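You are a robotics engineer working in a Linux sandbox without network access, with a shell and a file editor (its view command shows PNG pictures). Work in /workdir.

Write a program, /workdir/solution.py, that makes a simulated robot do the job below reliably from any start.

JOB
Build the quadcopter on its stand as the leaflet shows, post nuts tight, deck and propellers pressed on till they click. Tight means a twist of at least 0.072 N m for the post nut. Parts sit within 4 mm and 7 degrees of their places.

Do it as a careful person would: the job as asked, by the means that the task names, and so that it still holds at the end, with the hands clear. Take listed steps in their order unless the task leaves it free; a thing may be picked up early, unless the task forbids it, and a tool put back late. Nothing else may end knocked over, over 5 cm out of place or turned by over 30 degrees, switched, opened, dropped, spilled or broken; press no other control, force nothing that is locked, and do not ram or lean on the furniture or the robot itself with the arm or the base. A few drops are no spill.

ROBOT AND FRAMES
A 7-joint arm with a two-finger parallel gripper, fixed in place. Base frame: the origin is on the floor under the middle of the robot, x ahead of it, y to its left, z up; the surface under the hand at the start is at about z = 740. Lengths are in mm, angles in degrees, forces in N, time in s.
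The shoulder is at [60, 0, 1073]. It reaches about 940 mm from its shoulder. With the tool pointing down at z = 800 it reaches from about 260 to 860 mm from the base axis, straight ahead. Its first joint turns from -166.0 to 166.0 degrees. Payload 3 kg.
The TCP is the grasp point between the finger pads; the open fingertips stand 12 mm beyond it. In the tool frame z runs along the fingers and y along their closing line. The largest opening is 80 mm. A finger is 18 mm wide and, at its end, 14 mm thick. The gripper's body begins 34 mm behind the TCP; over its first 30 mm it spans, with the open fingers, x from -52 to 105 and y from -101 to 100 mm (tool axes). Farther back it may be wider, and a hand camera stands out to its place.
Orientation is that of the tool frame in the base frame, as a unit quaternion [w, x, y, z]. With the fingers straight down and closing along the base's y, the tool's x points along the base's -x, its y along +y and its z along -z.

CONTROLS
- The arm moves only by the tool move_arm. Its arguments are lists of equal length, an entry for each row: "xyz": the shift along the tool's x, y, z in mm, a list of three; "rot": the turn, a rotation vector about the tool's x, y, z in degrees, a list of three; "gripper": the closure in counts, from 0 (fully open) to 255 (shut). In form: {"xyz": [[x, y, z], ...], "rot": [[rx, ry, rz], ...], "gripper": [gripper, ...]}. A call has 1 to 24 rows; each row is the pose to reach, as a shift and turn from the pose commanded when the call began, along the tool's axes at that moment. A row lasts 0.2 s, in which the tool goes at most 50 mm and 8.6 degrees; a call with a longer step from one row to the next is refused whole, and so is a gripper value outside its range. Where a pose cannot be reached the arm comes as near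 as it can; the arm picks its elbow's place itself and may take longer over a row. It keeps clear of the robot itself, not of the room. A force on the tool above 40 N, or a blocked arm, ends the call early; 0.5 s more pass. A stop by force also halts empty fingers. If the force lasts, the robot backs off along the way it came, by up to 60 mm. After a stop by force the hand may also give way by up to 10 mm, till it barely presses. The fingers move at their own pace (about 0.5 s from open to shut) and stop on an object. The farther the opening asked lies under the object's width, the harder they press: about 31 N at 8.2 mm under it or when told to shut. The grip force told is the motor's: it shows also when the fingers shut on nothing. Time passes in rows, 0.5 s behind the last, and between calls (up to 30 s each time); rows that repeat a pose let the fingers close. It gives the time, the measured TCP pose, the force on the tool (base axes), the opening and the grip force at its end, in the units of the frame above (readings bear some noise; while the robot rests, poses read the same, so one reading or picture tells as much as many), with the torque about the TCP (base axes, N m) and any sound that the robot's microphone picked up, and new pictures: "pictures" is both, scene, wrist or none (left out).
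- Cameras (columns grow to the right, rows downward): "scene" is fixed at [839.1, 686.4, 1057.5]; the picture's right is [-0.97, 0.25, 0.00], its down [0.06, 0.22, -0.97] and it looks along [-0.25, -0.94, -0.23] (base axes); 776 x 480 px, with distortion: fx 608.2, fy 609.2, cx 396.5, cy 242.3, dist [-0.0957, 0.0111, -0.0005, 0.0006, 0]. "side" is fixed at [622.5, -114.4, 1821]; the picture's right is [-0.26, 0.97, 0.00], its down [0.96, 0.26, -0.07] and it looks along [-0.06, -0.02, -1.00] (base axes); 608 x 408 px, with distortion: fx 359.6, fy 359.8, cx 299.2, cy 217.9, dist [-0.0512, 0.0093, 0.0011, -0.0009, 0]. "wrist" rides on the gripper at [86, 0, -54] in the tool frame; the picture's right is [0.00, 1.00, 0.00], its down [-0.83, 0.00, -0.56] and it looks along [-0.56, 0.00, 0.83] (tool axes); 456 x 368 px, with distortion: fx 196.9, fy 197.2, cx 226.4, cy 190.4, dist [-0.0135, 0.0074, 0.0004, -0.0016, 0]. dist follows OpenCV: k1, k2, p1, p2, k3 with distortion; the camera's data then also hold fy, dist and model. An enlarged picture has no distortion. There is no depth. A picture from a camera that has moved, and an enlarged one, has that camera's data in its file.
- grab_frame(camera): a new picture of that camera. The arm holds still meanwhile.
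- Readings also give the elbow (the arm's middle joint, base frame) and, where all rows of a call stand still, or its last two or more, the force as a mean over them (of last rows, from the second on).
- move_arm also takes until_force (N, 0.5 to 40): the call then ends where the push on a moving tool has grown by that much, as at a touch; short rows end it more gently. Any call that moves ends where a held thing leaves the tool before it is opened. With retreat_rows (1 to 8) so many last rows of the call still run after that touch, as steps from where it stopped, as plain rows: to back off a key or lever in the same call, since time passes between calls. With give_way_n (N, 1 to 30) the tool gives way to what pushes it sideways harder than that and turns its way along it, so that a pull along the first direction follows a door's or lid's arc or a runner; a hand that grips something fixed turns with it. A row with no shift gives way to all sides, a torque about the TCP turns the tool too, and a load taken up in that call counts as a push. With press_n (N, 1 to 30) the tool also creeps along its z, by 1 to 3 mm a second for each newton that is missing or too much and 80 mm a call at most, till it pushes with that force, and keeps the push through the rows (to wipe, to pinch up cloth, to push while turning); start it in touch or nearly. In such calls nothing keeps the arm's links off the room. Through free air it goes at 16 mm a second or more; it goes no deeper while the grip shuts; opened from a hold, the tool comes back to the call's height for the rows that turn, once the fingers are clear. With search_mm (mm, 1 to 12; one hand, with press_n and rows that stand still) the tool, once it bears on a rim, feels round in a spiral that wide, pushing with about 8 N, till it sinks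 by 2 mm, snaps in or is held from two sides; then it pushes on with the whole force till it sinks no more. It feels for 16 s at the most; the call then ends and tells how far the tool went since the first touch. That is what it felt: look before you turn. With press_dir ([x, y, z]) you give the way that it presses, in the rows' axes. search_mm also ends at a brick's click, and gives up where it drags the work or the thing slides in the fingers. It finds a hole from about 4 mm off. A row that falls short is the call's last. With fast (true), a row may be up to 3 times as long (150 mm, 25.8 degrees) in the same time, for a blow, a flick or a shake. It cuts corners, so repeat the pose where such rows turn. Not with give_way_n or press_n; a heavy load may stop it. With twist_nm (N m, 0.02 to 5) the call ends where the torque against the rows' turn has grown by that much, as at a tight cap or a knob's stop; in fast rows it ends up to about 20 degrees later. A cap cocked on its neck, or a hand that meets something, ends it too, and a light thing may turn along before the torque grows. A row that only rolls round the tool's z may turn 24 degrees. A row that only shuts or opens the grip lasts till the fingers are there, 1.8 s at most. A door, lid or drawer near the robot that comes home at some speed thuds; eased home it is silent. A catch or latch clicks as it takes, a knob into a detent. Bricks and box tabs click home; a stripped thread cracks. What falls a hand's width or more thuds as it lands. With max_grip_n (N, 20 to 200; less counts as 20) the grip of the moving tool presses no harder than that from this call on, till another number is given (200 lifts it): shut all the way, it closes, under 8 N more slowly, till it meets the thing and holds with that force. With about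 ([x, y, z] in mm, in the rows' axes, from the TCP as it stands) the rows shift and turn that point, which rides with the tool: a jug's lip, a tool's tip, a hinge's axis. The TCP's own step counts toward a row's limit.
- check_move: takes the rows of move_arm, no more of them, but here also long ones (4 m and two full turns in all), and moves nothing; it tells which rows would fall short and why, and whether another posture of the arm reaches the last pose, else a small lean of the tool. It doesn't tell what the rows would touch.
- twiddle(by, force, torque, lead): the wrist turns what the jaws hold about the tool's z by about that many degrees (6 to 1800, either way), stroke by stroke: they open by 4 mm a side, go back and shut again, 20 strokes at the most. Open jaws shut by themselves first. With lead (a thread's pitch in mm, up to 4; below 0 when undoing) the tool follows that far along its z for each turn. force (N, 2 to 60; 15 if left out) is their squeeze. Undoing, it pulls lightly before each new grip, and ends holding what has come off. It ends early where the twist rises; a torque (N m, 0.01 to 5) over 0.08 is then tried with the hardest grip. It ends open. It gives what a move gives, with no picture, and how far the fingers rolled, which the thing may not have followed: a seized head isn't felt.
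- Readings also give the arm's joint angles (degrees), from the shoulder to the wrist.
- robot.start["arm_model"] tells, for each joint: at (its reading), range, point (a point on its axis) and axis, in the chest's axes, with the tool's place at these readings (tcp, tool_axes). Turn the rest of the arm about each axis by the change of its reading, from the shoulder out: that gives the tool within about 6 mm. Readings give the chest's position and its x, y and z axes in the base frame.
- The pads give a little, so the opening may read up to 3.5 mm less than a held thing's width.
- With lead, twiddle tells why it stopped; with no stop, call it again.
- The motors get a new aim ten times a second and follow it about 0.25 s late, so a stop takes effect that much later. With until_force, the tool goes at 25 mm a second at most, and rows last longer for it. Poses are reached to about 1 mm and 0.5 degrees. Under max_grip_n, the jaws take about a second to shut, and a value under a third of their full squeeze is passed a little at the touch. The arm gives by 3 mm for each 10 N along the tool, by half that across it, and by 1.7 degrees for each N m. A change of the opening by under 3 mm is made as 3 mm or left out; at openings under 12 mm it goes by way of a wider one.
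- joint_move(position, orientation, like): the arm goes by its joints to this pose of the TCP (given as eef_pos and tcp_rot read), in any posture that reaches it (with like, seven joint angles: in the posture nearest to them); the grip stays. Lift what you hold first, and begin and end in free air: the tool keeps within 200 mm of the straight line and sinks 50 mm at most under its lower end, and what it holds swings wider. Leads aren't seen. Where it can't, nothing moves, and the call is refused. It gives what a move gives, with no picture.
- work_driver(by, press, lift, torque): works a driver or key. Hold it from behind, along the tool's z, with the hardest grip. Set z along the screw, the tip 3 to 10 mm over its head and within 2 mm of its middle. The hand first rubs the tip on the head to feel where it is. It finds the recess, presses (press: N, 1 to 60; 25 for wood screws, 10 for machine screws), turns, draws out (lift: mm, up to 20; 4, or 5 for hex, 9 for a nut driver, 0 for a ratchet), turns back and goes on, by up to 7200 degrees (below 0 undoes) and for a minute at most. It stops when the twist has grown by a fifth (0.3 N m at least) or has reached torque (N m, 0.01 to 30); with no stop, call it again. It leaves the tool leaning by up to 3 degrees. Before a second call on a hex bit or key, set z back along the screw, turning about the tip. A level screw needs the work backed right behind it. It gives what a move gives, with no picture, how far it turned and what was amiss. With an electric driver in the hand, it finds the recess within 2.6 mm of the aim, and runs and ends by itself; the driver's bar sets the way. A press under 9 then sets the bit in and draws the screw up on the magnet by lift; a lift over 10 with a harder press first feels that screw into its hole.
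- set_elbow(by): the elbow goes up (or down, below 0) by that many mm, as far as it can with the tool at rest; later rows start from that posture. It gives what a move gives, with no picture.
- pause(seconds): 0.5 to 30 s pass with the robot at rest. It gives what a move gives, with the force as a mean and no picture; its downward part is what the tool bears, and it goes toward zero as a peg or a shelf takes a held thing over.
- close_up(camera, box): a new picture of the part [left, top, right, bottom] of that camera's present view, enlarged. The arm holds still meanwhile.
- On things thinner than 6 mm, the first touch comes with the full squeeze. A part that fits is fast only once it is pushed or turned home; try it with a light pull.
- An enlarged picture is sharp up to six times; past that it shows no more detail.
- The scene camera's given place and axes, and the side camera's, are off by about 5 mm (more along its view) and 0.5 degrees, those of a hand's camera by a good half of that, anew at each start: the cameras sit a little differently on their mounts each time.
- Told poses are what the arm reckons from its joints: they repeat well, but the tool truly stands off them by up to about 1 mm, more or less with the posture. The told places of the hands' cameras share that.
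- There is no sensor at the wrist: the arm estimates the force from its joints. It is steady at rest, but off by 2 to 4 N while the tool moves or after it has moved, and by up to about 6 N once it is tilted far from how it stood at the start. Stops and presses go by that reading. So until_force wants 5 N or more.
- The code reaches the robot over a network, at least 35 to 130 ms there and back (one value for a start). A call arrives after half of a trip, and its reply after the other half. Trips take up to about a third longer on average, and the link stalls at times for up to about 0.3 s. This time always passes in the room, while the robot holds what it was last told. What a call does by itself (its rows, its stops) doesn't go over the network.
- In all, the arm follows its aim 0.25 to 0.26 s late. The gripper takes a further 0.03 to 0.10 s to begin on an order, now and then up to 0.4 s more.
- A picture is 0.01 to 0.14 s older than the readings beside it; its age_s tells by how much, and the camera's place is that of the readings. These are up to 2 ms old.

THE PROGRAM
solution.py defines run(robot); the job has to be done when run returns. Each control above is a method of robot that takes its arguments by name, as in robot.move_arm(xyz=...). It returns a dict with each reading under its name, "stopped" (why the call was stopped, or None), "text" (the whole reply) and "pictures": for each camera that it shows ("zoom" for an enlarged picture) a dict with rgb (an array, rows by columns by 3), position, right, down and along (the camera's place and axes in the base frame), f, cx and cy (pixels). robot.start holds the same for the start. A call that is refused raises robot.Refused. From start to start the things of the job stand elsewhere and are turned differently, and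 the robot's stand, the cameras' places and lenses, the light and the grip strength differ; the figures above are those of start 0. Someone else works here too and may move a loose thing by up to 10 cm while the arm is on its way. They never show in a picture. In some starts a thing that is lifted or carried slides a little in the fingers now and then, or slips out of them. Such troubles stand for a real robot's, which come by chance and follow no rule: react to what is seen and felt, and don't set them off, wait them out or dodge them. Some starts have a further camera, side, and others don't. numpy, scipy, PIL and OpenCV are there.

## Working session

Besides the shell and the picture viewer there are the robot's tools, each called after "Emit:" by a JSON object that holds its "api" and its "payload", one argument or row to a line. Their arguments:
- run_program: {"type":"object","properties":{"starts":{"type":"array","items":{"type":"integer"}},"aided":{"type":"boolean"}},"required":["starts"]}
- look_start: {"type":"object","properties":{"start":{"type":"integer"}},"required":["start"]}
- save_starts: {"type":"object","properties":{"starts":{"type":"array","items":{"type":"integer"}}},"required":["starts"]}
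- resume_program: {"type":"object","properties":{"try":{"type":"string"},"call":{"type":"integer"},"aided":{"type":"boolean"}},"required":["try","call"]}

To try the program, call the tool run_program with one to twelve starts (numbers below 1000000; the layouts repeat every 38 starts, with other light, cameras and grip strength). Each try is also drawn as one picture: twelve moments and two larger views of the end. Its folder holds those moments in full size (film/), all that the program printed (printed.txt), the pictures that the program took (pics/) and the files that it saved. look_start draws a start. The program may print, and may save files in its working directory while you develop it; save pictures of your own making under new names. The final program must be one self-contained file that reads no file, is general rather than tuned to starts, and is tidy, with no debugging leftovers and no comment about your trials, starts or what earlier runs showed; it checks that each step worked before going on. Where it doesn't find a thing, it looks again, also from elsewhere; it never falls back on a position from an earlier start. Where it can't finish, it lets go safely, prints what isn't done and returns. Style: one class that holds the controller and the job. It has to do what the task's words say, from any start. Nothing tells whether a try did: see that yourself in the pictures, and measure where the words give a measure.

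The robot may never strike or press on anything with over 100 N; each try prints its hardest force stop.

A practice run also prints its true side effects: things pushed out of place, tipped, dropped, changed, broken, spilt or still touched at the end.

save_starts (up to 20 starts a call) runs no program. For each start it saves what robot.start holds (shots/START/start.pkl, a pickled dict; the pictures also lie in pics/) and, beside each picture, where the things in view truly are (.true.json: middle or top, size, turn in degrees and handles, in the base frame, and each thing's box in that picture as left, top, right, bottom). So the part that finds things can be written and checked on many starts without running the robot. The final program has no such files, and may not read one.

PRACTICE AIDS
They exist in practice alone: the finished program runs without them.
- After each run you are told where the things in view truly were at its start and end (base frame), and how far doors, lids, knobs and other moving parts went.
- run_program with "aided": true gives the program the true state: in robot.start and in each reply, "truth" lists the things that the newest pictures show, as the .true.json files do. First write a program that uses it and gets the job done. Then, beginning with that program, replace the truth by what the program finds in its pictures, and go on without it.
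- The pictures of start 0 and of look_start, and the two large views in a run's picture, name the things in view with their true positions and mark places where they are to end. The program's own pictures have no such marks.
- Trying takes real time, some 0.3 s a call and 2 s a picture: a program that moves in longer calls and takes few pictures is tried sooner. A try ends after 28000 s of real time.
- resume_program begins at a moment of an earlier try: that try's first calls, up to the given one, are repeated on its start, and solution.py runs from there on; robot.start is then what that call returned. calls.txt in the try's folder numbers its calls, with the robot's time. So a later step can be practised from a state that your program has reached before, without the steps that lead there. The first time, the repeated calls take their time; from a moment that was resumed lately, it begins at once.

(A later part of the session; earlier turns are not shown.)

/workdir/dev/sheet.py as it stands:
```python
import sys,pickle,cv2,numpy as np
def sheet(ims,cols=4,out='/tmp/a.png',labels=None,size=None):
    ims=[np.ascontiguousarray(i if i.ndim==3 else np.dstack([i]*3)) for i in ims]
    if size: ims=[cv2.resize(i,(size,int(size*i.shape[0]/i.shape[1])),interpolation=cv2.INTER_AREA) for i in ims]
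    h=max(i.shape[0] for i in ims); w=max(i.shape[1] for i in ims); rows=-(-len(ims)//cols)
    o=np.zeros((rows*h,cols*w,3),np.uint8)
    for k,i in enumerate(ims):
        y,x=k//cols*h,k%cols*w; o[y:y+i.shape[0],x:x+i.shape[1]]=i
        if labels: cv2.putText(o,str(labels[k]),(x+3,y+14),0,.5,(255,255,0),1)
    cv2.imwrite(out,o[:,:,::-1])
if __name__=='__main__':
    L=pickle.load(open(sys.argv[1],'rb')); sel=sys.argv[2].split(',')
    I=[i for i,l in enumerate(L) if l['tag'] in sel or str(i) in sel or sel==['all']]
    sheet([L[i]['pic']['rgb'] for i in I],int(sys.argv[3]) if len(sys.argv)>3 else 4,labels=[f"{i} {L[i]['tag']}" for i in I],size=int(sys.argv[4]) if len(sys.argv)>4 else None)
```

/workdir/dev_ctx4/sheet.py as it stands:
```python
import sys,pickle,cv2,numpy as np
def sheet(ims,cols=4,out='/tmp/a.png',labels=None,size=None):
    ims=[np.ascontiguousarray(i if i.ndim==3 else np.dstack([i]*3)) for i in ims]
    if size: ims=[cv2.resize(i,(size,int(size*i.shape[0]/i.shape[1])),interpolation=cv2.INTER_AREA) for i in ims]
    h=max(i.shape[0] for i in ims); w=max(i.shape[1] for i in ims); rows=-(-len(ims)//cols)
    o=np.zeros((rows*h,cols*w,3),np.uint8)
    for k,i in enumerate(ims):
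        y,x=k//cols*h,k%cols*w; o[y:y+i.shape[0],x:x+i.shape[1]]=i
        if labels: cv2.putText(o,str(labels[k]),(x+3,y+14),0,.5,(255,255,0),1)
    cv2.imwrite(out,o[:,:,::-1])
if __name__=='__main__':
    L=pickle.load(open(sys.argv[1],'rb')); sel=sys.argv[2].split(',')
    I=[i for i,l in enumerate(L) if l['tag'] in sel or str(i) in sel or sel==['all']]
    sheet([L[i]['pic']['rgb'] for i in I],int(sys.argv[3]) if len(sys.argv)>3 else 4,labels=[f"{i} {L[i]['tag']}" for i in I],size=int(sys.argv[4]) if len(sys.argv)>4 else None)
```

```bash
cd /workdir; cat dev/p4.py
```

```text
    # ------------------------------------------------------------ measuring parts

    def corners(self, thing):
        return apply(thing["pose"], self.models[thing["kind"]]["corners"])

    def middle(self, thing):
        return apply(thing["pose"], self.models[thing["kind"]]["middle"])

    def neighbours(self, thing):
        """The known things that may hide some of a thing."""
        things = [other for other in self.loose + self.built if other is not thing]
        return [other for other in things if norm(self.middle(other) - self.middle(thing)) < 130]

    def forget(self, thing):
        self.loose = [other for other in self.loose if other is not thing]

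    def sight(self, thing):
        """Look down on a loose part; if it has been moved, find it by its colours. Returns a picture of it."""
        expected = self.middle(thing)
        others = [other for other in self.loose if other is not thing]
        for aims, away in ((AIMS, 0), (AIMS[2:], 90)):
            self.look_down(expected, 220, aims, away)
            view = self.shoot(self.corners(thing), 14)
            place, shown = self.fit(self.models[thing["kind"]], thing["pose"], [view], (4, 4, 1, 1, 1, 4), (4, 3, 2, 1.4, 1, 0.7))
            if shown > 0.75:
                thing["pose"] = place
                return view
            view = self.shoot(expected, 150)
            found = [{"kind": kind, "pose": place, "score": score} for kind in guises(thing["kind"])
                     for score, place in self.spot(kind, view, lambda p: norm(p - expected, axis=1) < 170, 3,
                                                   others + self.built + [self.leaflet]) if score > 0.35]
            found = [item for item in found if all(norm(self.middle(item) - self.middle(other)) > 14 for other in others)]
            if found:
                thing.update(max(found, key=lambda item: item["score"] - norm(self.middle(item) - expected) / 900))
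                if norm(self.middle(thing) - expected) > 40:
                    self.look_down(self.middle(thing), 220, aims)
                return self.shoot(self.corners(thing), 14)
        self.forget(thing)
        raise Setback(f"the {thing['kind']} is not where it was")

    def locate(self, thing):
        """Measure a loose part's pose from two sides. It may lie flat, on a block, or lean on something."""
        views = [self.sight(thing)]
        centre = self.middle(thing)
        self.look_down(centre, 190, AIMS[2:], away=70)
        views.append(self.shoot(self.corners(thing), 14))
        places = [(kind, place) for kind in guises(thing["kind"])
                  for _, place in self.spot(kind, views[0], lambda p: norm(p - centre, axis=1) < 70, 1)]
        guesses = [(thing["kind"], thing["pose"])] + [(kind, place @ start) for start in STARTS for kind, place in places]
        blockers, best = [other for other in self.built if norm(self.middle(other) - centre) < 130], (0.0, None, None)
        for kind, guess in guesses:
            T, shown = self.fit(self.models[kind], guess, views, (4, 4, 6, 6, 6, 5), (4, 3, 2, 1.4, 1, 0.7, 0.5), blockers)
            best = max(best, (shown, kind, T), key=lambda item: item[0])
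            if shown > 0.88:
                break
        shown, kind, T = best
        if shown < 0.55:
            self.forget(thing)
            raise Setback(f"the {thing['kind']} does not look as it should")
        if kind == "lying nut":
            T = T @ pose(z=7) @ pose(roll=-np.degrees(np.arctan2(T[2, 1], T[2, 2]))) @ pose(z=-7)
        if slant_of(T[:3, 2]) < 4:
            level, fine = self.fit(self.models[kind], pose(*T[:3, 3], yaw_of(T)), views, (1, 1, 1, 0, 0, 1), (1.5, 1, 0.7, 0.5), blockers)
            T = level if fine > shown - 0.06 else T
        thing.update(kind=kind, pose=T)

    def check_held(self):
        """Measure where the part sits in the fingers, as it may have slid or turned. Tells whether it was found there."""
        held, model = self.held, self.models[self.held["kind"]]
        view = {**self.shoot(apply(self.tool @ held["pose"], model["corners"]), 8), "held": []}
        blockers = self.neighbours({**held, "pose": self.tool @ held["pose"]})
        mix = (held["pose"][:3, :3] ** 2).T
        slack = lambda *sizes: np.sqrt(np.r_[mix @ np.square(sizes[:3]), mix @ np.square(sizes[3:])])
        T, shown = self.fit(model, view["tool"] @ held["pose"], [view], slack(1, 1, 0.3, 0.5, 0.7, 1.5),
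                            (1.5, 1, 0.7, 0.5, 0.35), blockers)
        slides = [pose(x, 0, z + 6, 0, turn) @ pose(z=-6) @ held["pose"]
                  for x, z, turn in itertools.product((0, -3, 3), (0, 3.5), (0, -6, 6, -14, 14, -26, 26))]
        twists = [pose(z=6, roll=roll) @ pose(z=-6) @ held["pose"] @ pose(yaw=yaw)
                  for roll, yaw in itertools.product((0, -3.5, 3.5), (0, -6, 6, -13, 13, -21, 21, -30, 30))]
        for enough, guesses, sizes in ((0.75, slides, (3, 1, 3, 0.5, 8, 1.5)), (0.66, twists, (2, 1, 2, 3, 4, 4))):
            if shown < enough:
                other = max((self.fit(model, view["tool"] @ guess, [view], slack(*sizes), (3, 2, 1.4, 1, 0.7, 0.5, 0.35), blockers)
                             for guess in guesses), key=lambda item: item[1])
                T, shown = other if other[1] > shown + 0.12 else (T, shown)
        if shown > 0.45:
            held["pose"] = inv(view["tool"]) @ T
        return shown > 0.45

    # ------------------------------------------------------------ taking and setting down

    def ease(self, tool, opening, cloud):
        """The room that the hand has on its way down to a pose; -1 if it cannot get there."""
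        if apply(tool, [(x, y * (opening / 2 + 14), 12) for x in (-9, 9) for y in (-1, 1)])[:, 2].min() < self.table - 0.8:
            return -1.0
        if self.room(tool, opening, cloud[:400]) < 0:
            return -1.0
        room = min(self.room(tool, opening, cloud), self.room(tool, opening, cloud, fingers=False) - 3)
        if room > 0:
            room = min(room, *(self.room(raised(tool, height), opening, cloud) for height in (15, HOVER)))
        joints = self.posture(tool) if room > 0 else None
        return -1.0 if joints is None or self.posture(raised(tool, HOVER), joints) is None else room

    def nearby(self, point, but=None):
        """The obstacles around a point, the nearest first."""
        cloud = self.obstacles(but)
        away = norm(cloud[:, :2] - point[:2], axis=1)
        return cloud[np.argsort(away)[:np.sum(away < 300)]]

    def choose_grip(self, thing, ways, fits=lambda grip, width: True):
        """The first of some grips that has good room around a part, else the one with most: (grip, width, opening)."""
        cloud, own, best = self.nearby(self.middle(thing), thing), self.cloud(thing), (0.7, None)
        over = cKDTree(own[:, :2]).query(cloud[:, :2], distance_upper_bound=2.0)[1]
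        if np.any(cloud[over < len(own), 2] > own[:, 2].max() + 4):
            return None
        for grip, width in ways:
            tool = thing["pose"] @ grip
            for opening in (min(80, width + 10), width + 5):
                room = min(self.ease(tool, opening, cloud), 2.5) + (opening - width - 5) / 5
                if room > best[0] and room > 0.7 + (opening - width - 5) / 5 and self.room(tool, opening, own, fingers=False) > 2 and fits(grip, width):
                    best = room, (grip, width, opening)
            if best[0] > 3.4:
                break
        return best[1]

    def descend(self, goal, force=8.0, stride=3.0):
        """Go down to a pose until a touch; one high up is tried again. Returns how far above it the tool has stayed."""
        left = np.inf
        for _ in range(4):
            stopped = self.glide(goal, stride, until_force=force)["stopped"]
            before, left = left, self.tool[2, 3] - goal[2, 3]
            if left < (1.5 if stopped else 0.4) or before - left < 0.7:
                break
        return left

    def grasp(self, thing, grip, width, opening):
        """Take a part and lift it."""
        model = self.models[thing["kind"]]
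        self.travel(raised(thing["pose"] @ grip, HOVER))
        self.jaws(opening)
        T, shown = self.fit(model, thing["pose"], [self.shoot(self.corners(thing), 8)], (2, 2, 0.15, 0, 0, 2),
                            (2.5, 1.7, 1.1, 0.7, 0.5), self.neighbours(thing))
        if shown < 0.5:
            raise Setback(f"the {thing['kind']} has moved")
        thing["pose"] = T
        self.settle(raised(T @ grip, max(8.0, self.corners(thing)[:, 2].max() + 14 - (T @ grip)[2, 3])))
        if self.descend(T @ grip) > 1.5:
            raise Setback(f"the fingers met something beside the {thing['kind']}")
        self.jaws(0)
        if not -4 < self.width - width < 2.5:
            self.jaws(opening)
            raise Setback(f"the fingers did not get the {thing['kind']}")
        inside = inv(self.tool) @ T
        self.held = {"kind": thing["kind"], "width": self.width, "pose": nudge(step_of(inside @ grip) * (1, 0, 1, 0, 1, 0)) @ inv(grip)}
        self.forget(thing)
        if T[2, 3] > self.table + 3:
            under = self.cloud(thing)
            under[:, 2] = self.table + 10
            self.scenery = np.vstack([self.scenery, under[norm(under[:, :2] - self.middle(thing)[:2], axis=1) < 28]])
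        self.check_held()
        self.glide(raised(self.tool, HOVER), 15.0)

    def let_go(self, gap=3.5):
        """Open the fingers and lift them off the part. Returns it as a thing."""
        thing = {"kind": self.held["kind"], "pose": self.tool @ self.held["pose"]}
        opening, self.held = min(80.0, max(self.held["width"] + 1 + 2 * gap, self.width)), None
        self.jaws(opening)
        with contextlib.suppress(Setback):
            self.glide(raised(self.tool, HOVER), 15.0)
        return thing

    def free_spots(self):
        """Places on the mat within easy reach, the roomiest first."""
        cloud = self.obstacles()
        spots = apply(self.stand, GRID[::4, ::4][grown(self.regions["mat"], -6)[::4, ::4]])
        room = cKDTree(cloud[:, :2]).query(spots[:, :2])[0]
        reach = norm(spots[:, :2] - self.shoulder[:2], axis=1)
        score = np.minimum(room, 90) - np.maximum(np.abs(reach - 530) - 170, 0) / 2 - 0.04 * norm(spots - self.tool[:3, 3], axis=1)
        chosen = []
        for spot in spots[np.argsort(-score)]:
            if len(chosen) < 150 and all(norm(spot - other) > 20 for other in chosen):
                chosen.append(spot)
        return chosen

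    def lowered(self, place, lean=None):
        """The tool's pose that sets the held part down on a place. With lean, the part comes down a little aslant."""
        inside = self.held["pose"]
        tool = place @ inv(inside)
        if lean is not None:
            tool = pose(yaw=yaw_of(tool), pitch=lean) @ DOWN
            tool[:3, 3] = place[:3, 3] - apply(tool, inside[:3, 3])
        low = min(apply(tool @ inside, self.models[self.held["kind"]]["corners"])[:, 2].min(),
                  apply(tool, [(-9, 0, 12), (9, 0, 12)])[:, 2].min() - 0.5)
        return raised(tool, self.table - low)

    def parking(self, wanted, leans):
        """A free place for the held part, and the first of some leans that serves; if it can be, a place where it can then be taken as wanted."""
        kind, spots, found = self.held["kind"], self.free_spots(), []
        tree = cKDTree(self.obstacles()[:, :2])
        for lean, gap, spot, turn in itertools.product(leans, (16, 6), spots, sorted(range(-180, 180, 20), key=abs)):
            if len(found) > 200 or found and lean != found[0][1]:
                break
            place = pose(*spot, yaw_of(self.tool @ self.held["pose"]) + turn) @ pose(*-self.models[kind]["middle"][:2])
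            thing = {"kind": kind, "pose": place}
            cloud = self.cloud(thing)
            if (tree.query(cloud[:, :2], distance_upper_bound=gap)[0].min() > gap and self.within(self.regions["mat"], cloud).all()
                    and self.ease(self.lowered(place, lean), self.held["width"] + 9, self.nearby(spot)) > 3):
                found.append((thing, lean))
                if wanted(thing):
                    return thing, lean
        if not found:
            raise Setback(f"there is no free place for the {kind}")
        return found[0]

    def set_down(self, wanted=lambda thing: True, leans=()):
        """Put the held part on a free place of the mat; on another one if something is in the way. Returns it."""
        up = self.held["pose"][:3, 2]
        leans = leans or (None, np.clip(np.degrees(np.arctan2(up[0], -up[2])), -20, 35), 0)
        for _ in range(3):
            thing, lean = self.parking(wanted, leans)
            self.travel(raised(self.lowered(thing["pose"], lean), HOVER))
            sure = self.check_held()
            if self.descend(raised(self.lowered(thing["pose"], lean), -0.3), 6.0, 2.0) < 4 or not sure:
                break
            self.scenery = np.vstack([self.scenery, self.cloud(thing)])
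        self.let_go()
        self.loose.append(thing)
        return thing

    def any_grip(self, thing):
        """A grip that serves to shift a part."""
        T, ways = thing["pose"], SHIFTS[family(thing["kind"])]
        level = inv(T) @ pose(*T[:3, 3], yaw_of(T))
        return self.choose_grip(thing, ways + [(level @ grip, width) for grip, width in ways if slant_of(T[:3, 2]) > 1])

    def drag(self, thing):
        """Slide a part under the shut fingertips, out of a place that is too tight to grip it."""
        centre, own = self.middle(thing), self.cloud(thing)
        cloud = self.nearby(centre, thing)
        beside = cKDTree(cloud[cloud[:, 2] > self.table + 2])
        low = own[own[:, 2] < self.table + 9]
        gap = lambda way: beside.query((low if len(low) else own) + way)[0].min()
        ways = [apply(pose(yaw=heading), (length, 0, 0)) for length in (22, 40, 60, 90)[:1 if thing["kind"] == "lying nut" else 4]
                for heading in range(0, 360, 15)]
        ways = [way for way in ways if min(gap(way * k) for k in np.linspace(0.15, 1, 12)) > min(gap(0), 4) - 0.5
                and self.within(grown(self.regions["table"], -8), centre + way)]
        ways.sort(key=lambda way: norm(way) / 3 - min(gap(way), 30))
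        ways = list(itertools.islice((way for way in ways if self.any_grip({**thing, "pose": pose(*way) @ thing["pose"]})), 6)) or ways
        for way, lean, turn in itertools.product(ways, (0, 15, 30), (90, 270, 0, 180, 45, 135, 225, 315)):
            tool = pose(*centre, np.degrees(np.arctan2(way[1], way[0])) + turn, lean) @ DOWN @ pose(z=-12)
            while self.room(tool, 0, own) < 1.5:
                tool = raised(tool, 0.5)
            if all(self.ease(pose(*way * k, 0) @ raised(tool, -2), 0, cloud) > 0.5 for k in (0, 0.5, 1)):
                self.travel(raised(tool, HOVER))
                self.jaws(0)
                self.settle(tool)
                step = np.r_[way @ tool[:3, :3], 0, 0, 0]
                self.rows([step * k for k in np.r_[np.zeros(5), np.linspace(0.1, 1, 14), 1, 1]], press_n=7,
                          press_dir=(-tool[2, :3]).tolist())
                self.glide(raised(self.tool, 8), 2.0)
                self.glide(raised(self.tool, HOVER), 15.0)
                self.jaws(80)
                thing["pose"] = pose(*way) @ thing["pose"]
                return
        raise Setback(f"the fingers have no room at the {thing['kind']}")

    def shift(self, thing, wanted):
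        """Bring a measured part nearer to a place where it can be taken as wanted. Returns it."""
        way = self.any_grip(thing)
        if way is None:
            self.drag(thing)
            return thing
        self.grasp(thing, *way)
        return self.set_down(wanted)

    def make_way(self, coming):
        """Move the loose parts that the fingers could not get at once another part is in its seat."""
        def free(thing):
            self.built.append(coming)
            way = self.any_grip(thing)
            self.built.pop()
            return way is not None

        for thing in list(self.loose):
            if norm(self.middle(thing) - self.middle(coming)) < 220 and not free(thing) and self.any_grip(thing):
                self.locate(thing)
                if not free(thing):
                    self.shift(thing, free)

    def fetch(self, kind, seats):
        """Get a part of a kind into the fingers so that it can go to one of some seats. Returns that seat."""
        reached = {}

        def fits(grip, width):
            if id(grip) not in reached:
                reached[id(grip)] = self.seat_for(kind, grip, width, seats)
            return reached[id(grip)] is not None

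        def plan(thing):
            if thing["kind"] == "lying nut":
                return self.choose_grip(thing, GRIPS["lying nut"])
            return self.choose_grip(thing, GRIPS[family(kind)], fits)

        if not any(thing["kind"] in guises(kind) for thing in self.loose):
            self.survey(guises(kind))
        things = [thing for thing in self.loose if thing["kind"] in guises(kind)]
        if not things:
            raise Setback(f"no {kind} is to be seen")
        thing = min(things, key=lambda thing: (thing["kind"] != kind, 0 if plan(thing) else 1 if self.any_grip(thing) else 2))
        for _ in range(8):
            self.locate(thing)
            way = plan(thing)
            if way is None:
                thing = self.shift(thing, plan)
                continue
            self.grasp(thing, *way)
            if thing["kind"] == kind:
                return reached[id(way[0])]
            self.held.update(kind="nut", pose=self.held["pose"] @ NUT_ON_SIDE)
            thing = self.set_down(plan, leans=(-28, -22))
        raise Setback(f"the {kind} could not be taken")

    # ------------------------------------------------------------ fitting parts

    def clearance(self, kind, tool, width):
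        """How far above a pose the fingers have room to let a part go; None if they have none."""
        cloud = self.nearby(tool[:3, 3])
        for room, height in itertools.product((1.2, 0.3), np.arange(0, DROP.get(family(kind), 0) + 0.1, 0.5)):
            if self.ease(raised(tool, height), width + 5, cloud) > room:
                return height
        return None

    def seat_for(self, kind, grip, width, seats):
        """The seat, as (base, offset), that the hand reaches best with a grip; None if it reaches none."""
        choices = []
        for base, offset in seats:
            tool = base["pose"] @ offset @ grip
            joints = self.posture(tool)
            if joints is not None and self.clearance(kind, tool, width) is not None:
                choices.append((abs(joints[6] - self.arm["range"][6].mean()), base, offset))
        return min(choices, key=lambda item: item[0])[1:] if choices else None

    def remeasure(self, base, views):
        """Fit a part of the build to pictures anew. Tells whether they show it."""
        kind = base["kind"]
        if kind == "plate" and sum(thing["kind"] == "nut" for thing in self.built) == 4:
            kind = "stack"
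        blockers = [thing for thing in self.built if thing is not base and (kind, thing["kind"]) != ("stack", "nut")]
        T, shown = self.fit(self.models[kind], base["pose"], views, (1, 1, 0.4, 0.1, 0.1, 1), (2, 1.4, 1, 0.7, 0.5, 0.35), blockers)
        if shown > 0.45:
            base["pose"] = T
        return shown > 0.45

    def line_up(self, base, offset):
        """Bring the held part just over the height at which it enters its seat. Returns the tool's pose when seated."""
        kind = self.held["kind"]
        entry = ENTRY[family(kind)]
        goal = lambda: base["pose"] @ offset @ inv(self.held["pose"])
        scene = np.vstack([apply(base["pose"] @ offset, self.models[kind]["corners"]), self.corners(base)])
        # A propeller's blade hides the motor from straight above, so the first look is from beside it.
        self.travel(raised(goal(), entry + 45) @ pose(y=28 if family(kind) == "propeller" else 0))
        for look in range(4):
            sure = look > 1 or self.check_held()
            seen = self.remeasure(base, [self.shoot(scene, 4)])
            if not look and not (sure and seen):
                raise Setback(f"the {base['kind'] if sure else kind} does not look as it should")
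            miss = step_of(inv(self.tool) @ raised(goal(), entry + 3))
            if norm(miss[:2]) < 0.45 and abs(miss[2]) < 1.5 and norm(miss[3:]) < 0.6:
                break
            if self.clearance(kind, goal(), self.held["width"] - 2) is None or kind == "nut" and not self.runs_true():
                raise Setback(f"the {kind} has slid in the fingers")
            self.glide(raised(goal(), entry + 3), 12.0)
        return goal()

    def runs_true(self):
        """Whether the held nut sits on the axis about which the wrist turns."""
        return norm(self.held["pose"][:2, 3]) < 2.2 and slant_of(self.held["pose"][:3, 2]) < 4

    def push(self, force, count, **options):
        """Press straight down with a force for some rows, and ease off again."""
        self.rows([np.zeros(6)] * count, press_n=force, press_dir=(-self.tool[2, :3]).tolist(), **options)
        self.glide(raised(self.tool, 0.3 * max(self.force[2] - 4, 0)))

    def insert(self, base, offset):
        """Lower the held part into its seat. If it stays on the rim, line it up again, and then feel round for the way in."""
        kind = self.held["kind"]
        for attempt in range(3):
            goal = self.line_up(base, offset)
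            drop = self.clearance(kind, goal, self.held["width"])
            drop = DROP.get(family(kind), 0) if drop is None else drop
            short = goal[2, 3] + drop + SHORT.get(family(kind), 2.5)
            self.clicked = False
            self.descend(raised(goal, drop or -1.0), 7.0, 1.5)
            if attempt and self.tool[2, 3] > short and not drop:
                self.push(8, 3, search_mm=2.5)
            if self.tool[2, 3] < short or self.clicked:
                return
            self.glide(raised(self.tool, ENTRY[family(kind)] + 10), 15.0)
        raise Setback(f"the {kind} does not go into its seat")

    def inspect(self, thing, seat):
        """Measure a part that has been let go at its seat, from two sides. Tells whether it sits there."""
        model = self.models[thing["kind"]]
        views = [self.shoot(apply(seat, model["corners"]), 8)]
        with contextlib.suppress(Setback):
            self.look_down(seat[:3, 3], 170, AIMS[1:], away=70)
            views.append(self.shoot(apply(seat, model["corners"]), 8))
        round_part = family(thing["kind"]) in ("nut", "propeller")
        starts = [np.eye(4), pose(z=4)] + [pose(yaw=yaw) for yaw in (-5, 5, -11, 11, -18, 18) if round_part]
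        fits = [self.fit(model, seat @ start, views, (2, 2, 2, 2, 2, 2), (2.5, 1.7, 1.1, 0.7, 0.5), self.built) for start in starts]
        thing["pose"], shown = max(fits, key=lambda item: item[1])
        off = step_of(inv(seat) @ thing["pose"])
        return shown > 0.55 and norm(off[:2]) < 3 and abs(off[2]) < 1.9 and norm(off[3:5 if round_part else 6]) < 3.5
```

```bash
cd /workdir; cat dev/p5.py; cat dev/devrun.py; cat dev/off.py; cat dev/ov.py; cat dev/lg.sh dev/mk.sh dev/ed.py
```

```text
    # ------------------------------------------------------------ the job

    def survey(self, kinds):
        """Look over the bench again for the loose parts of some kinds."""
        near, wide = self.overview()
        self.take_stock(near, wide, kinds)
        self.carve(near + wide)

    def get_ready(self):
        """Find the stand, calibrate the camera on it, and map the bench with its parts."""
        for _ in range(3):
            try:
                first = self.find_stand()
                near, wide = self.overview()
                self.calibrate(first + near)
                self.chart(near + wide)
                self.take_stock(near, wide, [kind for kind in SHAPES if kind != "nut"])
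                return self.carve(near + wide)
            except Setback as why:
                self.report(why)
        raise Setback("the bench could not be mapped")

    def twiddle(self, by, **options):
        """Turn the nut between the fingers. Returns how far they rolled, and whether the twist asked for was reached."""
        reply = self.command("twiddle", by=by, lead=PITCH * np.sign(by), **options)
        self.opening = self.width
        return abs(reply.get("fingers rolled", 0.0)), "torque" in str(reply["stopped"])

    def tighten(self):
        """Run the held nut down its post until it is tight. One that binds on the way is taken off again."""
        held, self.held, turned = self.held, None, 0.0
        for _ in range(5):
            rolled, tight = self.twiddle(1800, torque=TWIST)
            turned += rolled
            if tight and turned > RUN_DOWN:
                self.held = held
                return
        for _ in range(3):
            self.twiddle(-1800)
            if abs(self.width - held["width"]) < 3:
                self.held, self.opening = held, 0
                raise Setback("the nut did not run down its post")
        raise Stuck("a nut neither goes down its post nor comes off")

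    def press_home(self):
        """Press the held part on until it clicks."""
        for force, options in ((25, {}), (30, {}), (30, {"search_mm": 2})):
            if not self.clicked:
                self.push(force, 10, **options)
        if not self.clicked:
            raise Setback(f"the {self.held['kind']} does not click")

    def recover(self):
        """Lift the hand clear, put down what it still holds, and open it."""
        self.glide(raised(self.tool, max(0.0, self.table + 110 - self.tool[2, 3])), 15.0)
        if self.held:
            self.set_down()
        self.jaws(80)

    def report(self, why):
        print("Trying again:", why)

    def install(self, kind, seats, fasten=None):
        """Fit a part of a kind in one of some seats, check it, and try again after setbacks. Returns the part."""
        for attempt in range(8):
            try:
                if attempt:
                    self.recover()
                if attempt in (3, 6):
                    self.survey(list(SHAPES))
                self.make_way({"kind": kind, "pose": seats[0][0]["pose"] @ seats[0][1]})
                base, offset = self.fetch(kind, seats)
                self.insert(base, offset)
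                if fasten:
                    fasten()
                thing = self.let_go(2)
            except Setback as why:
                self.report(why)
                continue
            seated = self.inspect(thing, base["pose"] @ offset)
            if seated or fasten:
                if not seated:
                    thing["pose"] = base["pose"] @ offset
                    print(f"The {kind} is fastened, but the pictures do not confirm its place.")
                self.built.append(thing)
                return thing
            self.report(f"the {kind} does not sit right")
            self.loose.append(thing)
        raise Setback(f"the {kind} could not be fitted")

    def build(self):
        """The leaflet's steps."""
        stand = {"kind": "stand", "pose": self.stand}
        plate = self.install("plate", [(stand, pose(z=19.3))])
        arms = {yaw: self.install(kind, [(plate, pose(yaw=yaw) @ pose(58.15, 0, 3.2))])
                for kind, yaw in (("red arm", 45), ("red arm", 315), ("black arm", 135), ("black arm", 225))}
        self.install("power board", [(plate, pose(z=7.6, yaw=yaw)) for yaw in QUARTERS])
        for post in QUARTERS:
            self.install("nut", [(plate, pose(yaw=post) @ pose(20, 20, 10.9, yaw)) for yaw in range(0, 360, 45)], self.tighten)
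        self.install("camera", [(plate, pose(48, 0, 3.1))])
        self.install("autopilot", [(plate, pose(z=26.8))])
        deck = self.install("deck", [(plate, pose(z=34.7, yaw=yaw)) for yaw in ENDS], self.press_home)
        self.install("battery", [(deck, pose(z=3.8, yaw=yaw)) for yaw in ENDS])
        for corner, colour in ((45, "white"), (225, "white"), (135, "orange"), (315, "orange")):
            self.install(colour + " propeller", [(arms[corner], pose(54.9, 0, 23.3, yaw)) for yaw in ENDS], self.press_home)

    def retire(self):
        """End with empty, open fingers high over the bench."""
        for _ in range(3):
            try:
                self.recover()
                self.glide(raised(self.tool, max(0.0, self.table + 220 - self.tool[2, 3])))
                return
            except Setback as why:
                self.report(why)
        if self.held:
            self.descend(raised(self.tool, self.table + 12 - self.tool[2, 3]))
            self.let_go()

    def work(self):
        """Do the job as far as it goes, and tell what is left."""
        try:
            self.get_ready()
            self.build()
        except (Setback, Stuck) as why:
            print("Giving up:", why)
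        self.retire()
        left = {kind: COUNTS.get(kind, 1) - sum(thing["kind"] == kind for thing in self.built) for kind in SHAPES if kind != "lying nut"}
        left = [f"{count} x {kind}" for kind, count in left.items() if count]
        print("Not fitted: " + ", ".join(left) if left else "The quadcopter is built.")


def run(robot):
    QuadcopterBuilder(robot).work()
import sys,time,pickle,traceback
sys.path.insert(0,'/workdir/dev')
from quad import *
import quad
np.set_printoptions(precision=2,suppress=True,linewidth=200)
KEYS="mean force,joints allow a turn about the tool's z of,stopped,text,clock,eef_pos,tcp_rot,wrist_force,torque,gripper_width,grasp_force,joint angles,elbow,chest position,chest axes,pictures,truth,arm_model,stops so far,strokes".split(",")
class Dev(QuadcopterBuilder):
    """logs fits and calls"""
    def __init__(s,robot):
        s.logf=open('log.txt','a'); s.n=0; s.pics=0; s.clock=0; s.last=None; s.t0=time.process_time()
        super().__init__(robot); s.n=0; s.truth=None
        class R:
            Refused=robot.Refused
            def __getattr__(_,name):
                def call(**k):
                    r=getattr(robot,name)(**k)
                    if name=='close_up': s.shot=r
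                    if r.get('truth') is not None: s.truth=r['truth']
                    return r
                return call
        s.robot=R()
    def log(s,*a):
        print(f'[{s.n} t{s.clock:.0f}]',*a,file=s.logf,flush=True)
    def note(s,r):
        s.n+=1; s.clock=r.get('clock',0); s.reply=r
        if r.get('stopped') and 'as much as was asked' not in r['stopped']: s.log('   STOP:',r['stopped'][:100],'F',np.array(r['wrist_force']),'w',r['gripper_width'],'at',s.rel(pose(*r['eef_pos'])) if s.stand is not None else '')
        for key in r:
            if key not in KEYS and not key.startswith('stopped in'): s.log('   key:',key,r[key])
        return super().note(r)
    def shoot(s,*a,**k):
        b=s.tool; s.n+=1; s.view=super().shoot(*a,**k); d=step_of(inv(b)@s.tool)
        return s.view
    def rel(s,T): 
        T=inv(s.stand)@T; return f'{T[:3,3]} yaw {yaw_of(T):.1f} tilt {slant_of(T[:3,2]):.1f}'
    def fit(s,model,T,views,*a,**k):
        r=super().fit(model,T,views,*a,**k); s.last=(model,r,views,a[2] if len(a)>2 else k.get('blockers',()))
        s.fits=getattr(s,'fits',[])+[s.last]; return r
    def snap(s,tag,T=None):
        c=[f for f in getattr(s,'fits',[]) if T is None or np.allclose(f[1][0],T,atol=1e-6)] or [s.last]
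        model,(T,sh),views,bl=c[-1]; s.fits=[]; ims=[]
        for v in views[-2:]:
            im=np.clip(v['smooth'],0,255).astype(np.uint8)
            idx=s.visible(model,T,v,bl)
            for p in project(v,apply(inv(v['told']@s.mount)@T,model['points'][idx])): cv2.circle(im,(int(round(p[0])),int(round(p[1]))),0,(0,255,0),-1)
            ims.append(im)
        s.pics+=1; cv2.imwrite(f'o{s.pics:03d}_{tag.replace(" ","_")}.jpg',np.hstack(ims)[:,:,::-1],[1,92]); return f'shown {sh:.2f} o{s.pics:03d}'
    def locate(s,t):
        s.fits=[]; before=s.middle(t)
        try: super().locate(t)
        finally:
            n=len(s.fits); s.log('locate',t['kind'],s.rel(t['pose']),f'moved {norm(s.middle(t)-before):.1f} fits {n}',s.snap('loc_'+t['kind'],t['pose']) if s.last else '')
    def true_off(s,t):
        m=s.middle(t); c=[x for x in s.truth or [] if x['name'].split()[-1]==t['kind'].split()[-1].replace('autopilot','board')]
        if not c: return ''
        x=min(c,key=lambda x:norm(x['centre']-m))
        return f"TRUE {np.round((x['centre']-m)@s.tool[:3,:3],1)} tilt {x['tilt']}" if norm(x['centre']-m)<40 else ''
    def check_held(s,*a,**k):
        s.fits=[]; b=s.held['pose']
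        try: return super().check_held(*a,**k)
        finally:
            n=len(s.fits)
            if n: s.keep('held',s.view,kind=s.held['kind'],before=b,after=s.held['pose'])
            if s.held: s.log('  held',s.held['kind'],'w',s.width,'d',step_of(s.held['pose']@inv(b))[3:],'dp',s.held['pose'][:3,3]-b[:3,3],'fits',n,s.snap('held',s.tool@s.held['pose']) if n else '',s.true_off({**s.held,'pose':s.tool@s.held['pose']}))
    def remeasure(s,base,views):
        b=base['pose']
        try: return super().remeasure(base,views)
        finally: s.log('  base',base['kind'],step_of(inv(b)@base['pose']),s.snap('base'))
    def grasp(s,t,g,w,o):
        s.log('grasp',t['kind'],'grip',g[:3,3],f'yaw {yaw_of(g):.0f} lean {slant_of(g[:3,2]):.0f} w {w} o {o}')
        super().grasp(t,g,w,o)
    def descend(s,goal,*a,**k):
        r=super().descend(goal,*a,**k); s.log('  descend left',round(r,2),'err',step_of(inv(goal)@s.tool),'F',s.force); return r
    def set_down(s,*a,**k):
        t=super().set_down(*a,**k); s.log('set down',t['kind'],s.rel(t['pose'])); return t
    def inspect(s,t,seat):
        r=super().inspect(t,seat); s.log('inspect',t['kind'],r,step_of(inv(seat)@t['pose']),s.snap('insp',t['pose']),s.true_off(t)); return r
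    def state(s): return {k:getattr(s,k) for k in ('stand','table','scenery','regions','leaflet','loose','built','held','mount','gains','opening','eye')}
    def save(s,tag):
        s.log('SAVE',tag,f'cpu {time.process_time()-s.t0:.0f}'); pickle.dump(s.state(),open(f'state_{tag}.pkl','wb'))
def _keep(s,tag,v,**k):
    import pickle
    d=dict(tag=tag,n=s.n,rgb=s.shot['pictures']['zoom']['rgb'],told=v['told'],f=v['f'],centre=v['centre'],tool=v['tool'],width=v['width'],mount=s.mount,gains=s.gains,truth=s.truth,**k)
    with open('held.pkl','ab') as f: pickle.dump(d,f)
Dev.keep=_keep
_fp=Dev.fit_pads
def fit_pads(s,v,g):
    s.fits=[]; r=_fp(s,v,g); s.log('pads',r,round(max(f[1][1] for f in s.fits),2),'mount',step_of(s.mount),'table',round(s.stand[2,3],2)); return r
Dev.fit_pads=fit_pads
def left(s,base,off): return step_of(inv(base['pose']@off)@s.tool@s.held['pose']) if s.held else ''
def wrapm(name,before=None,after=None):
    f=getattr(Dev,name)
    def g(s,*a,**k):
        if before: before(s,*a,**k)
        r=f(s,*a,**k)
        if after: after(s,r,*a,**k)
        return r
    setattr(Dev,name,g)
Dev.report=lambda s,why: (s.log('SETBACK',why),print('setback:',str(why)[:70]),s.save(f'back{s.n}'))
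wrapm('install',lambda s,kind,*a: s.log('== INSTALL',kind),lambda s,*a: s.save(str(len(s.built))))
wrapm('drag',lambda s,t: s.log('DRAG',t['kind'],s.rel(t['pose'])),lambda s,r,t: s.log('  dragged to',s.rel(t['pose'])))
def ins(s,base,off): s.seat=(base,off)
wrapm('insert',ins,lambda s,r,b,o: s.log('  inserted',left(s,b,o)))
wrapm('push',lambda s,f,c,**k: s.log('  push',f,k,'from',left(s,*s.seat)),lambda s,r,*a,**k: s.log('  pushed',left(s,*s.seat),s.force,'clicked',s.clicked))
wrapm('survey',lambda s,k: s.log('SURVEY',k),lambda s,r,k: s.log('  surveyed',len(s.loose)))
wrapm('get_ready',None,lambda s,r: (s.save('ready'),s.log(len(s.loose),'things')))
_tw=Dev.twiddle
STRIP=(0,7)
def twiddle(s,by,**k):
    r=_tw(s,by,**k); s.log('  twiddle',by,k,r,'z',round(s.tool[2,3],1),'F',s.force)
    import os
    if r[1] and int(os.getcwd().split('start')[-1]) in STRIP and sum(t['kind']=='nut' for t in s.built)==3:
        for tq in (0.11,0.15,0.2,0.27,0.35): s.log('  STRIP',tq,_tw(s,90,torque=tq),s.reply['stopped'])
    return r
Dev.twiddle=twiddle
def whole(robot,state=None):
    b=Dev(robot)
    try: b.work()
    except Exception as e: b.log(traceback.format_exc()); print(repr(e),len(b.built))
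    b.log('END',len(b.built),s_(b)); b.save('end')
def s_(b): return b.reply.get('stops so far')
import sys,pickle,json,numpy as np,cv2
sys.path.insert(0,'/workdir/dev')
from quad import *
from sheet import sheet
class Fake:
    def __init__(s,n=0):
        s.start=pickle.load(open(f'/workdir/shots/{n}/start.pkl','rb'))
def fat(v):
    v=dict(v); v['smooth']=v['smooth'].astype(np.float32); v['tone']=np.log(v['smooth']+25); v['masks']={}; return v
_b=None
def load(path,n=0):
    global _b
    if _b is None: _b=QuadcopterBuilder(Fake(n))
    d=pickle.load(open(path,'rb'))
    b=_b; b.stand=d['stand']; b.mount=d['mount']; b.gains=d['gains']; b.table=b.stand[2,3]
    return b,[fat(v) for v in d['views']],d
def img(v,g=1): return np.clip(v['smooth']*g,0,255).astype(np.uint8)
def draw(b,im,v,model,T,col=(255,0,255),s=1):
    idx=b.visible(model,T,v)
    px=project(v,apply(inv(v['told']@b.mount)@T,model['points'][idx]))
    for p in px: cv2.circle(im,(int(round((p[0]+.5)*s-.5)),int(round((p[1]+.5)*s-.5))),0,col,-1)
    return im
def mosaic(b,vs,s=0.6,X=(300,-480),Y=(-620,620),z=0):
    xs=np.arange(X[0],X[1],-1/s)[::-1]; ys=np.arange(Y[0],Y[1],1/s)
    gx,gy=np.meshgrid(xs,ys,indexing='ij')
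    P=apply(b.stand,np.c_[gx.ravel(),gy.ravel(),np.full(gx.size,z)])
    out=np.zeros((gx.size,3),np.uint8); best=np.full(gx.size,1e9)
    for v in vs:
        cam=v['told']@b.mount
        px=project(v,apply(inv(cam),P)).astype(np.float32)
        ok=(px>1).all(1)&(px[:,0]<454)&(px[:,1]<371)
        d=norm(P[:,:2]-cam[:2,3],axis=1); m=ok&(d<best)
        im=cv2.remap(img(v,b.gains),px.reshape(*gx.shape,2),None,cv2.INTER_LINEAR).reshape(-1,3)
        out[m]=im[m]; best[m]=d[m]
    return out.reshape(*gx.shape,3)
import glob
K={'frame plate':'plate','red motor arm':'red arm','black motor arm':'black arm','power board':'power board','autopilot board':'autopilot','flight camera':'camera','small battery':'battery','post nut':'nut','battery deck':'deck','orange propeller':'orange propeller','white propeller':'white propeller'}
def truth(n):
    T={}
    for f in glob.glob(f'/workdir/shots/{n}/pics/*.true.json'):
        for t in json.load(open(f))['things']: T[tuple(t['centre'])]=t
    return [dict(t,kind=K[t['name']]) for t in T.values()]
def mid(b,kind,T):
    c=b.models[kind]['corners']; return apply(T,(c.min(0)+c.max(0))/2)
def world(b,vs,s=0.52):
    im=mosaic(b,vs,s).copy()
    def put(P,col):
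        q=apply(inv(b.stand),P)
        for p,c in zip(q,col): cv2.circle(im,(int((p[1]+620)*s),int((p[0]+480)*s)),0,tuple(int(x) for x in c),-1)
    S=b.scenery[np.argsort(b.scenery[:,2])]
    put(S,cv2.applyColorMap(np.clip((S[:,2]-740)*3.5,0,255).astype(np.uint8),cv2.COLORMAP_TURBO)[:,0,::-1])
    for t in b.loose:
        P=b.cloud(t)[::4]; put(P,[(0,255,0)]*len(P))
        p=apply(inv(b.stand),t['pose'][:3,3]); cv2.putText(im,t['kind'][:3],(int((p[1]+620)*s)+6,int((p[0]+480)*s)-6),0,.35,(255,255,255),1)
    return im
def builder():
    global _b
    if _b is None: _b=QuadcopterBuilder(Fake(0))
    return _b
def helds(run):
    L=[]
    with open(f'/workdir/runs/{run}/held.pkl','rb') as f:
        while True:
            try: d=pickle.load(f)
            except EOFError: return L
            d['smooth']=cv2.GaussianBlur(d['rgb'].astype(np.float32),(0,0),0.7); d['tone']=np.log(d['smooth']+25); d['masks']={}; d['held']=[]; L.append(d)
def restore(run,tag):
    b=builder(); b.__dict__.update(pickle.load(open(f'/workdir/runs/{run}/state_{tag}.pkl','rb')))
    n=int(run.split('start')[1])
    try:
        s=pickle.load(open(f'/workdir/shots/{n}/start.pkl','rb')); arm=s['arm_model']
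        b.arm={k:np.array(arm[k],float) for k in ('at','range','point','axis')}; b.arm['axis']/=norm(b.arm['axis'],axis=1)[:,None]; b.arm['point']+=s['chest position']
        b.arm['tool']=b.frame(np.add(arm['tcp'],s['chest position']),arm['tool_axes']); b.shoulder=b.arm['point'][0]; b.note(s)
    except FileNotFoundError: pass
    return b
def plan_view(b,s=0.7,extra=()):
    im=np.full((int(800*s),int(1240*s),3),40,np.uint8)
    def px(P): q=apply(inv(b.stand),P); return np.c_[(q[:,1]+620)*s,(q[:,0]+480)*s].astype(int)
    for key,col in (('table',(110,90,50)),('mat',(70,90,110))):
        for p in px(apply(b.stand,GRID[b.regions[key]])): cv2.circle(im,tuple(p),2,col,-1)
    S=b.scenery[np.argsort(b.scenery[:,2])]
    for p,c in zip(px(S),cv2.applyColorMap(np.clip((S[:,2]-740)*3.5,0,255).astype(np.uint8),cv2.COLORMAP_TURBO)[:,0,::-1]): cv2.circle(im,tuple(p),1,c.tolist(),-1)
    for t in b.loose+b.built+[{'kind':'stand','pose':b.stand}]:
        for p in px(b.cloud(t)): cv2.circle(im,tuple(p),0,(0,255,0),-1)
        p=px(t['pose'][None,:3,3])[0]; cv2.putText(im,t['kind'][:3],(p[0]+6,p[1]-6),0,.4,(255,255,255),1)
    for p in px(np.array(extra).reshape(-1,3)): cv2.circle(im,tuple(p),3,(255,0,255),-1)
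    c=px(b.shoulder[None])[0]
    for r in (295,790): cv2.circle(im,tuple(c),int(r*s),(200,200,200),1)
    return im
def views_of(run): return [fat(v) for v in pickle.load(open(f'/workdir/runs/{run}/views.pkl','rb'))]
import sys,glob,cv2,numpy as np
from sheet import sheet
# ov.py RUN:1,2 RUN2:5 [cols size]
ims=[];L=[]; a=sys.argv[1:]
for spec in [x for x in a if ':' in x]:
    d,ks=spec.split(':')
    for k in ks.split(','):
        for f in sorted(glob.glob(f'/workdir/runs/{d}/o{int(k):03d}_*.jpg')):
            im=cv2.imread(f)[:,:,::-1]
            for j in range(im.shape[1]//456): ims.append(im[:,j*456:(j+1)*456]); L.append(d[-3:]+' '+f.split('/')[-1][:-4])
r=[int(x) for x in a if ':' not in x]
sheet(ims,r[0] if r else 4,labels=L,size=r[1] if len(r)>1 else None)
#!/bin/bash
# lg.sh RUN : filtered log
grep -v "key: joints\|key: mean\|key: stop\|drift\|SAVE\|^  File\|^    [a-z~^]\|^ *~*\^*~*$" /workdir/runs/$1/log.txt | cut -c1-${2:-185}
#!/bin/bash
cd /workdir/dev; cat p1.py p2.py p3.py p4.py p5.py > quad.py
def sub(f,a,b):
    f='/workdir/dev/'+f; s=open(f).read(); assert s.count(a)==1,(f,a,s.count(a)); open(f,'w').write(s.replace(a,b))
def method(f,name,new):
    import re
    f='/workdir/dev/'+f; s=open(f).read(); a=s.index(f'    def {name}(')
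    m=re.search(r'\n\n(    def |    @|    # ---|\Z)',s[a:]); b=a+m.start()+1 if m else len(s)
    open(f,'w').write(s[:a]+new.strip('\n')+'\n'+s[b:] if new else s[:a]+s[b+1:])
```

```bash
cd /workdir; cp -r dev dev_ctx5; ls runs | tail -15; dev/lg.sh 017_start1 170 | tail -75
```

```text
015_start8
016_start2
016_start9
017_start0
017_start1
017_start10
017_start12
017_start13
017_start14
017_start15
017_start2
017_start3
017_start6
017_start7
017_start9
[1049 t1849] inspect white propeller True [-0.83 -0.03 -0.29  0.19  0.68 -0.21] shown 0.89 o156 
[1049 t1849] == INSTALL white propeller
[1055 t1860] locate white propeller [168.71 256.18  -0.14] yaw 105.1 tilt 0.0 moved 0.7 fits 11 shown 0.89 o157
[1055 t1860] grasp white propeller grip [ 1.34  0.   16.94] yaw -0 lean 42 w 14 o 24
[1065 t1874]   descend left 0.07 err [0.43 0.02 0.29 0.1  0.16 0.09] F [-0.9  2.8  1.9]
[1068 t1877]   held white propeller w 13.0 d [-0.05  0.1   0.01] dp [ 0.36 -0.31  0.18] fits 1 shown 0.93 o158 TRUE [ 0.2  0.7 -0.1] tilt 0
[1075 t1887]   held white propeller w 12.7 d [ 6.74  0.06 -8.99] dp [0.39 0.09 0.34] fits 70 shown 0.90 o159 TRUE [-0.7  0.5 -0.7] tilt 0
[1076 t1894]   descend left 1.04 err [ 0.64  0.17 -0.83  0.1  -0.08 -0.08] F [-1.3  1.3  0.6]
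[1078 t1896] set down white propeller [  64. -196.   -0.] yaw -174.9 tilt 0.0
[1084 t1902] locate white propeller [  63.97 -196.2     0.69] yaw -174.7 tilt 0.0 moved 0.7 fits 3 shown 0.96 o160
[1084 t1902] grasp white propeller grip [-1.24  0.   15.92] yaw -0 lean 15 w 14 o 24
[1093 t1912]   descend left -0.22 err [ 0.49 -0.06  0.36 -0.04 -0.16  0.4 ] F [-0.9  1.2  0.7]
[1096 t1914]   held white propeller w 13.0 d [ 0.04  0.11 -0.49] dp [-0.19 -0.32  0.07] fits 1 shown 0.91 o161 TRUE [-0.9  0.7  0. ] tilt 0
[1100 t1919]   held white propeller w 12.7 d [ 2.56 -0.07 -7.98] dp [-0.25 -0.09  0.26] fits 70 shown 0.87 o162 TRUE [-0.5  0.3 -0.5] tilt 0
[1101 t1919]   base black arm [ 0.96 -0.19  0.02 -0.    0.    0.13] shown 0.83 o163
[1104 t1923]   held white propeller w 12.7 d [-0.01 -0.03  0.01] dp [-0.01  0.05  0.02] fits 1 shown 0.94 o164 TRUE [-0.6  0.4  0. ] tilt 1
[1105 t1923]   base black arm [ 0.16 -0.36  0.   -0.   -0.    0.32] shown 0.80 o165
[1107 t1926]   descend left 2.42 err [ 0.31 -0.04 -2.42  0.04 -0.15 -0.42] F [-0.1 -1.8  6.4]
[1107 t1926]   inserted [ 0.36 -0.08  1.43  0.04 -0.17  0.41]
[1107 t1926]   push 25 {} from [ 0.36 -0.08  1.43  0.04 -0.17  0.41]
[1108 t1929]    key: heard snap
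[1109 t1930]   pushed [ 0.6  -0.25  0.43  0.23 -0.26  0.28] [-2.2 -3.9 12.3] clicked True
[1116 t1938] inspect white propeller True [ 0.15  0.34  0.67 -0.76 -0.03  0.52] shown 0.90 o166 TRUE [-0.3  0.6  0.3] tilt 0
[1116 t1938] == INSTALL orange propeller
[1122 t1946] locate orange propeller [ 28.82 336.28  -1.69] yaw 106.6 tilt 0.0 moved 1.6 fits 3 shown 0.89 o167
[1122 t1946] grasp orange propeller grip [-0.  0. 14.] yaw -0 lean 0 w 14 o 24
[1131 t1955]   descend left -0.33 err [-0.64  0.51  0.33  0.07  0.09  0.04] F [-1.6 -0.3  1.2]
[1134 t1958]   held orange propeller w 13.2 d [-0.06 -0.19  0.05] dp [ 0.12 -0.35 -0.1 ] fits 1 shown 0.80 o168 
[1138 t1966]   held orange propeller w 13.2 d [-0.05 -0.21  0.04] dp [ 0.1  -0.03 -0.11] fits 1 shown 0.85 o169 
[1139 t1966]   base black arm [-0.2   0.98  0.09 -0.    0.    0.1 ] shown 0.79 o170
[1142 t1969]   held orange propeller w 13.2 d [-0.   -0.28 -0.07] dp [ 0.1   0.07 -0.11] fits 1 shown 0.85 o171 
[1143 t1969]   base black arm [ 0.13  0.25 -0.02 -0.    0.    0.23] shown 0.83 o172
[1145 t1972]   descend left 1.58 err [ 0.8  -0.65 -1.56  0.1   0.1  -0.27] F [-0.5  1.  10.2]
[1145 t1972]   inserted [-0.79 -0.67  0.58 -0.1   0.1   0.27]
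[1145 t1972]   push 25 {} from [-0.79 -0.67  0.58 -0.1   0.1   0.27]
[1146 t1975]    key: heard snap
[1147 t1976]   pushed [-0.46 -0.61 -0.72 -0.14  0.21  0.42] [-0.7  0.8  9.5] clicked True
[1154 t1984] inspect orange propeller True [-0.23  1.13  0.13  0.19 -0.66  0.16] shown 0.93 o173 
[1154 t1984] == INSTALL orange propeller
[1162 t1994] locate orange propeller [115.47 -84.52   0.09] yaw 125.6 tilt 0.0 moved 0.0 fits 2 shown 0.07 o174
[1162 t1994] SETBACK the orange propeller is not where it was
[1164 t1996] SURVEY ('orange propeller',)
[1190 t2021]   surveyed 1
[1199 t2031] locate orange propeller [-72.6   58.19  10.44] yaw 134.8 tilt 2.6 moved 0.0 fits 2 shown 0.32 o175
[1199 t2031] SETBACK the orange propeller is not where it was
[1200 t2033] SURVEY ('orange propeller',)
[1227 t2060]   surveyed 1
[1238 t2073] locate orange propeller [-61.53  63.4   -0.06] yaw 133.0 tilt 0.0 moved 45.9 fits 10 shown 0.37 o176
[1238 t2073] SETBACK the orange propeller does not look as it should
[1239 t2074] SURVEY ['plate', 'red arm', 'black arm', 'power board', 'nut', 'lying nut', 'camera', 'autopilot', 'deck', 'battery', 'white propeller', 'orange propeller']
[1265 t2098]   surveyed 1
[1273 t2110] locate orange propeller [  46.69 -309.65    2.91] yaw -14.6 tilt 43.2 moved 2.7 fits 10 shown 0.74 o177
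[1273 t2110] grasp orange propeller grip [ 0.13  9.59 10.19] yaw 1 lean 43 w 14 o 24
[1283 t2124]   descend left -0.26 err [ 0.59 -0.52  0.26 -0.01 -0.11 -0.02] F [1.2 0.8 0.4]
[1286 t2127]   held orange propeller w 13.8 d [ 0. -0. -0.] dp [0. 0. 0.] fits 70 shown 0.23 o178 TRUE [ 3.6  4.2 -1.4] tilt 92
[1290 t2137]   held orange propeller w 13.8 d [ 0. -0. -0.] dp [0. 0. 0.] fits 70 shown 0.21 o179 TRUE [ 2.8  4.8 -1.8] tilt 92
[1291 t2143]   descend left -0.12 err [ 1.27 -0.45  0.14 -0.1   0.15 -0.34] F [0.9 1.7 0.3]
[1293 t2146] set down orange propeller [  48. -308.   -0.] yaw -14.6 tilt 0.0
[1301 t2152] locate orange propeller [  50.05 -308.64    0.24] yaw 160.0 tilt 0.0 moved 2.2 fits 10 shown 0.24 o180
[1301 t2152] SETBACK the orange propeller does not look as it should
[1303 t2155] SURVEY ('orange propeller',)
[1330 t2181]   surveyed 0
[1330 t2181] SETBACK no orange propeller is to be seen
[1331 t2183] SURVEY ('orange propeller',)
[1358 t2210]   surveyed 0
[1358 t2210] SETBACK no orange propeller is to be seen
[1359 t2212] SURVEY ['plate', 'red arm', 'black arm', 'power board', 'nut', 'lying nut', 'camera', 'autopilot', 'deck', 'battery', 'white propeller', 'orange propeller']
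[1386 t2239]   surveyed 0
[1386 t2239] SURVEY ('orange propeller',)
[1412 t2270]   surveyed 0
[1412 t2270] SETBACK no orange propeller is to be seen
[1413 t2272] SURVEY ('orange propeller',)
[1440 t2298]   surveyed 0
[1440 t2298] SETBACK no orange propeller is to be seen
[1442 t2302] END 17 1, the hardest at 40 N
```

```bash
cd /workdir; dev/py dev/ov.py 017_start1:171,172,173,174,175,176,177,178,179,180 4 380
```

```text
(no output)
```

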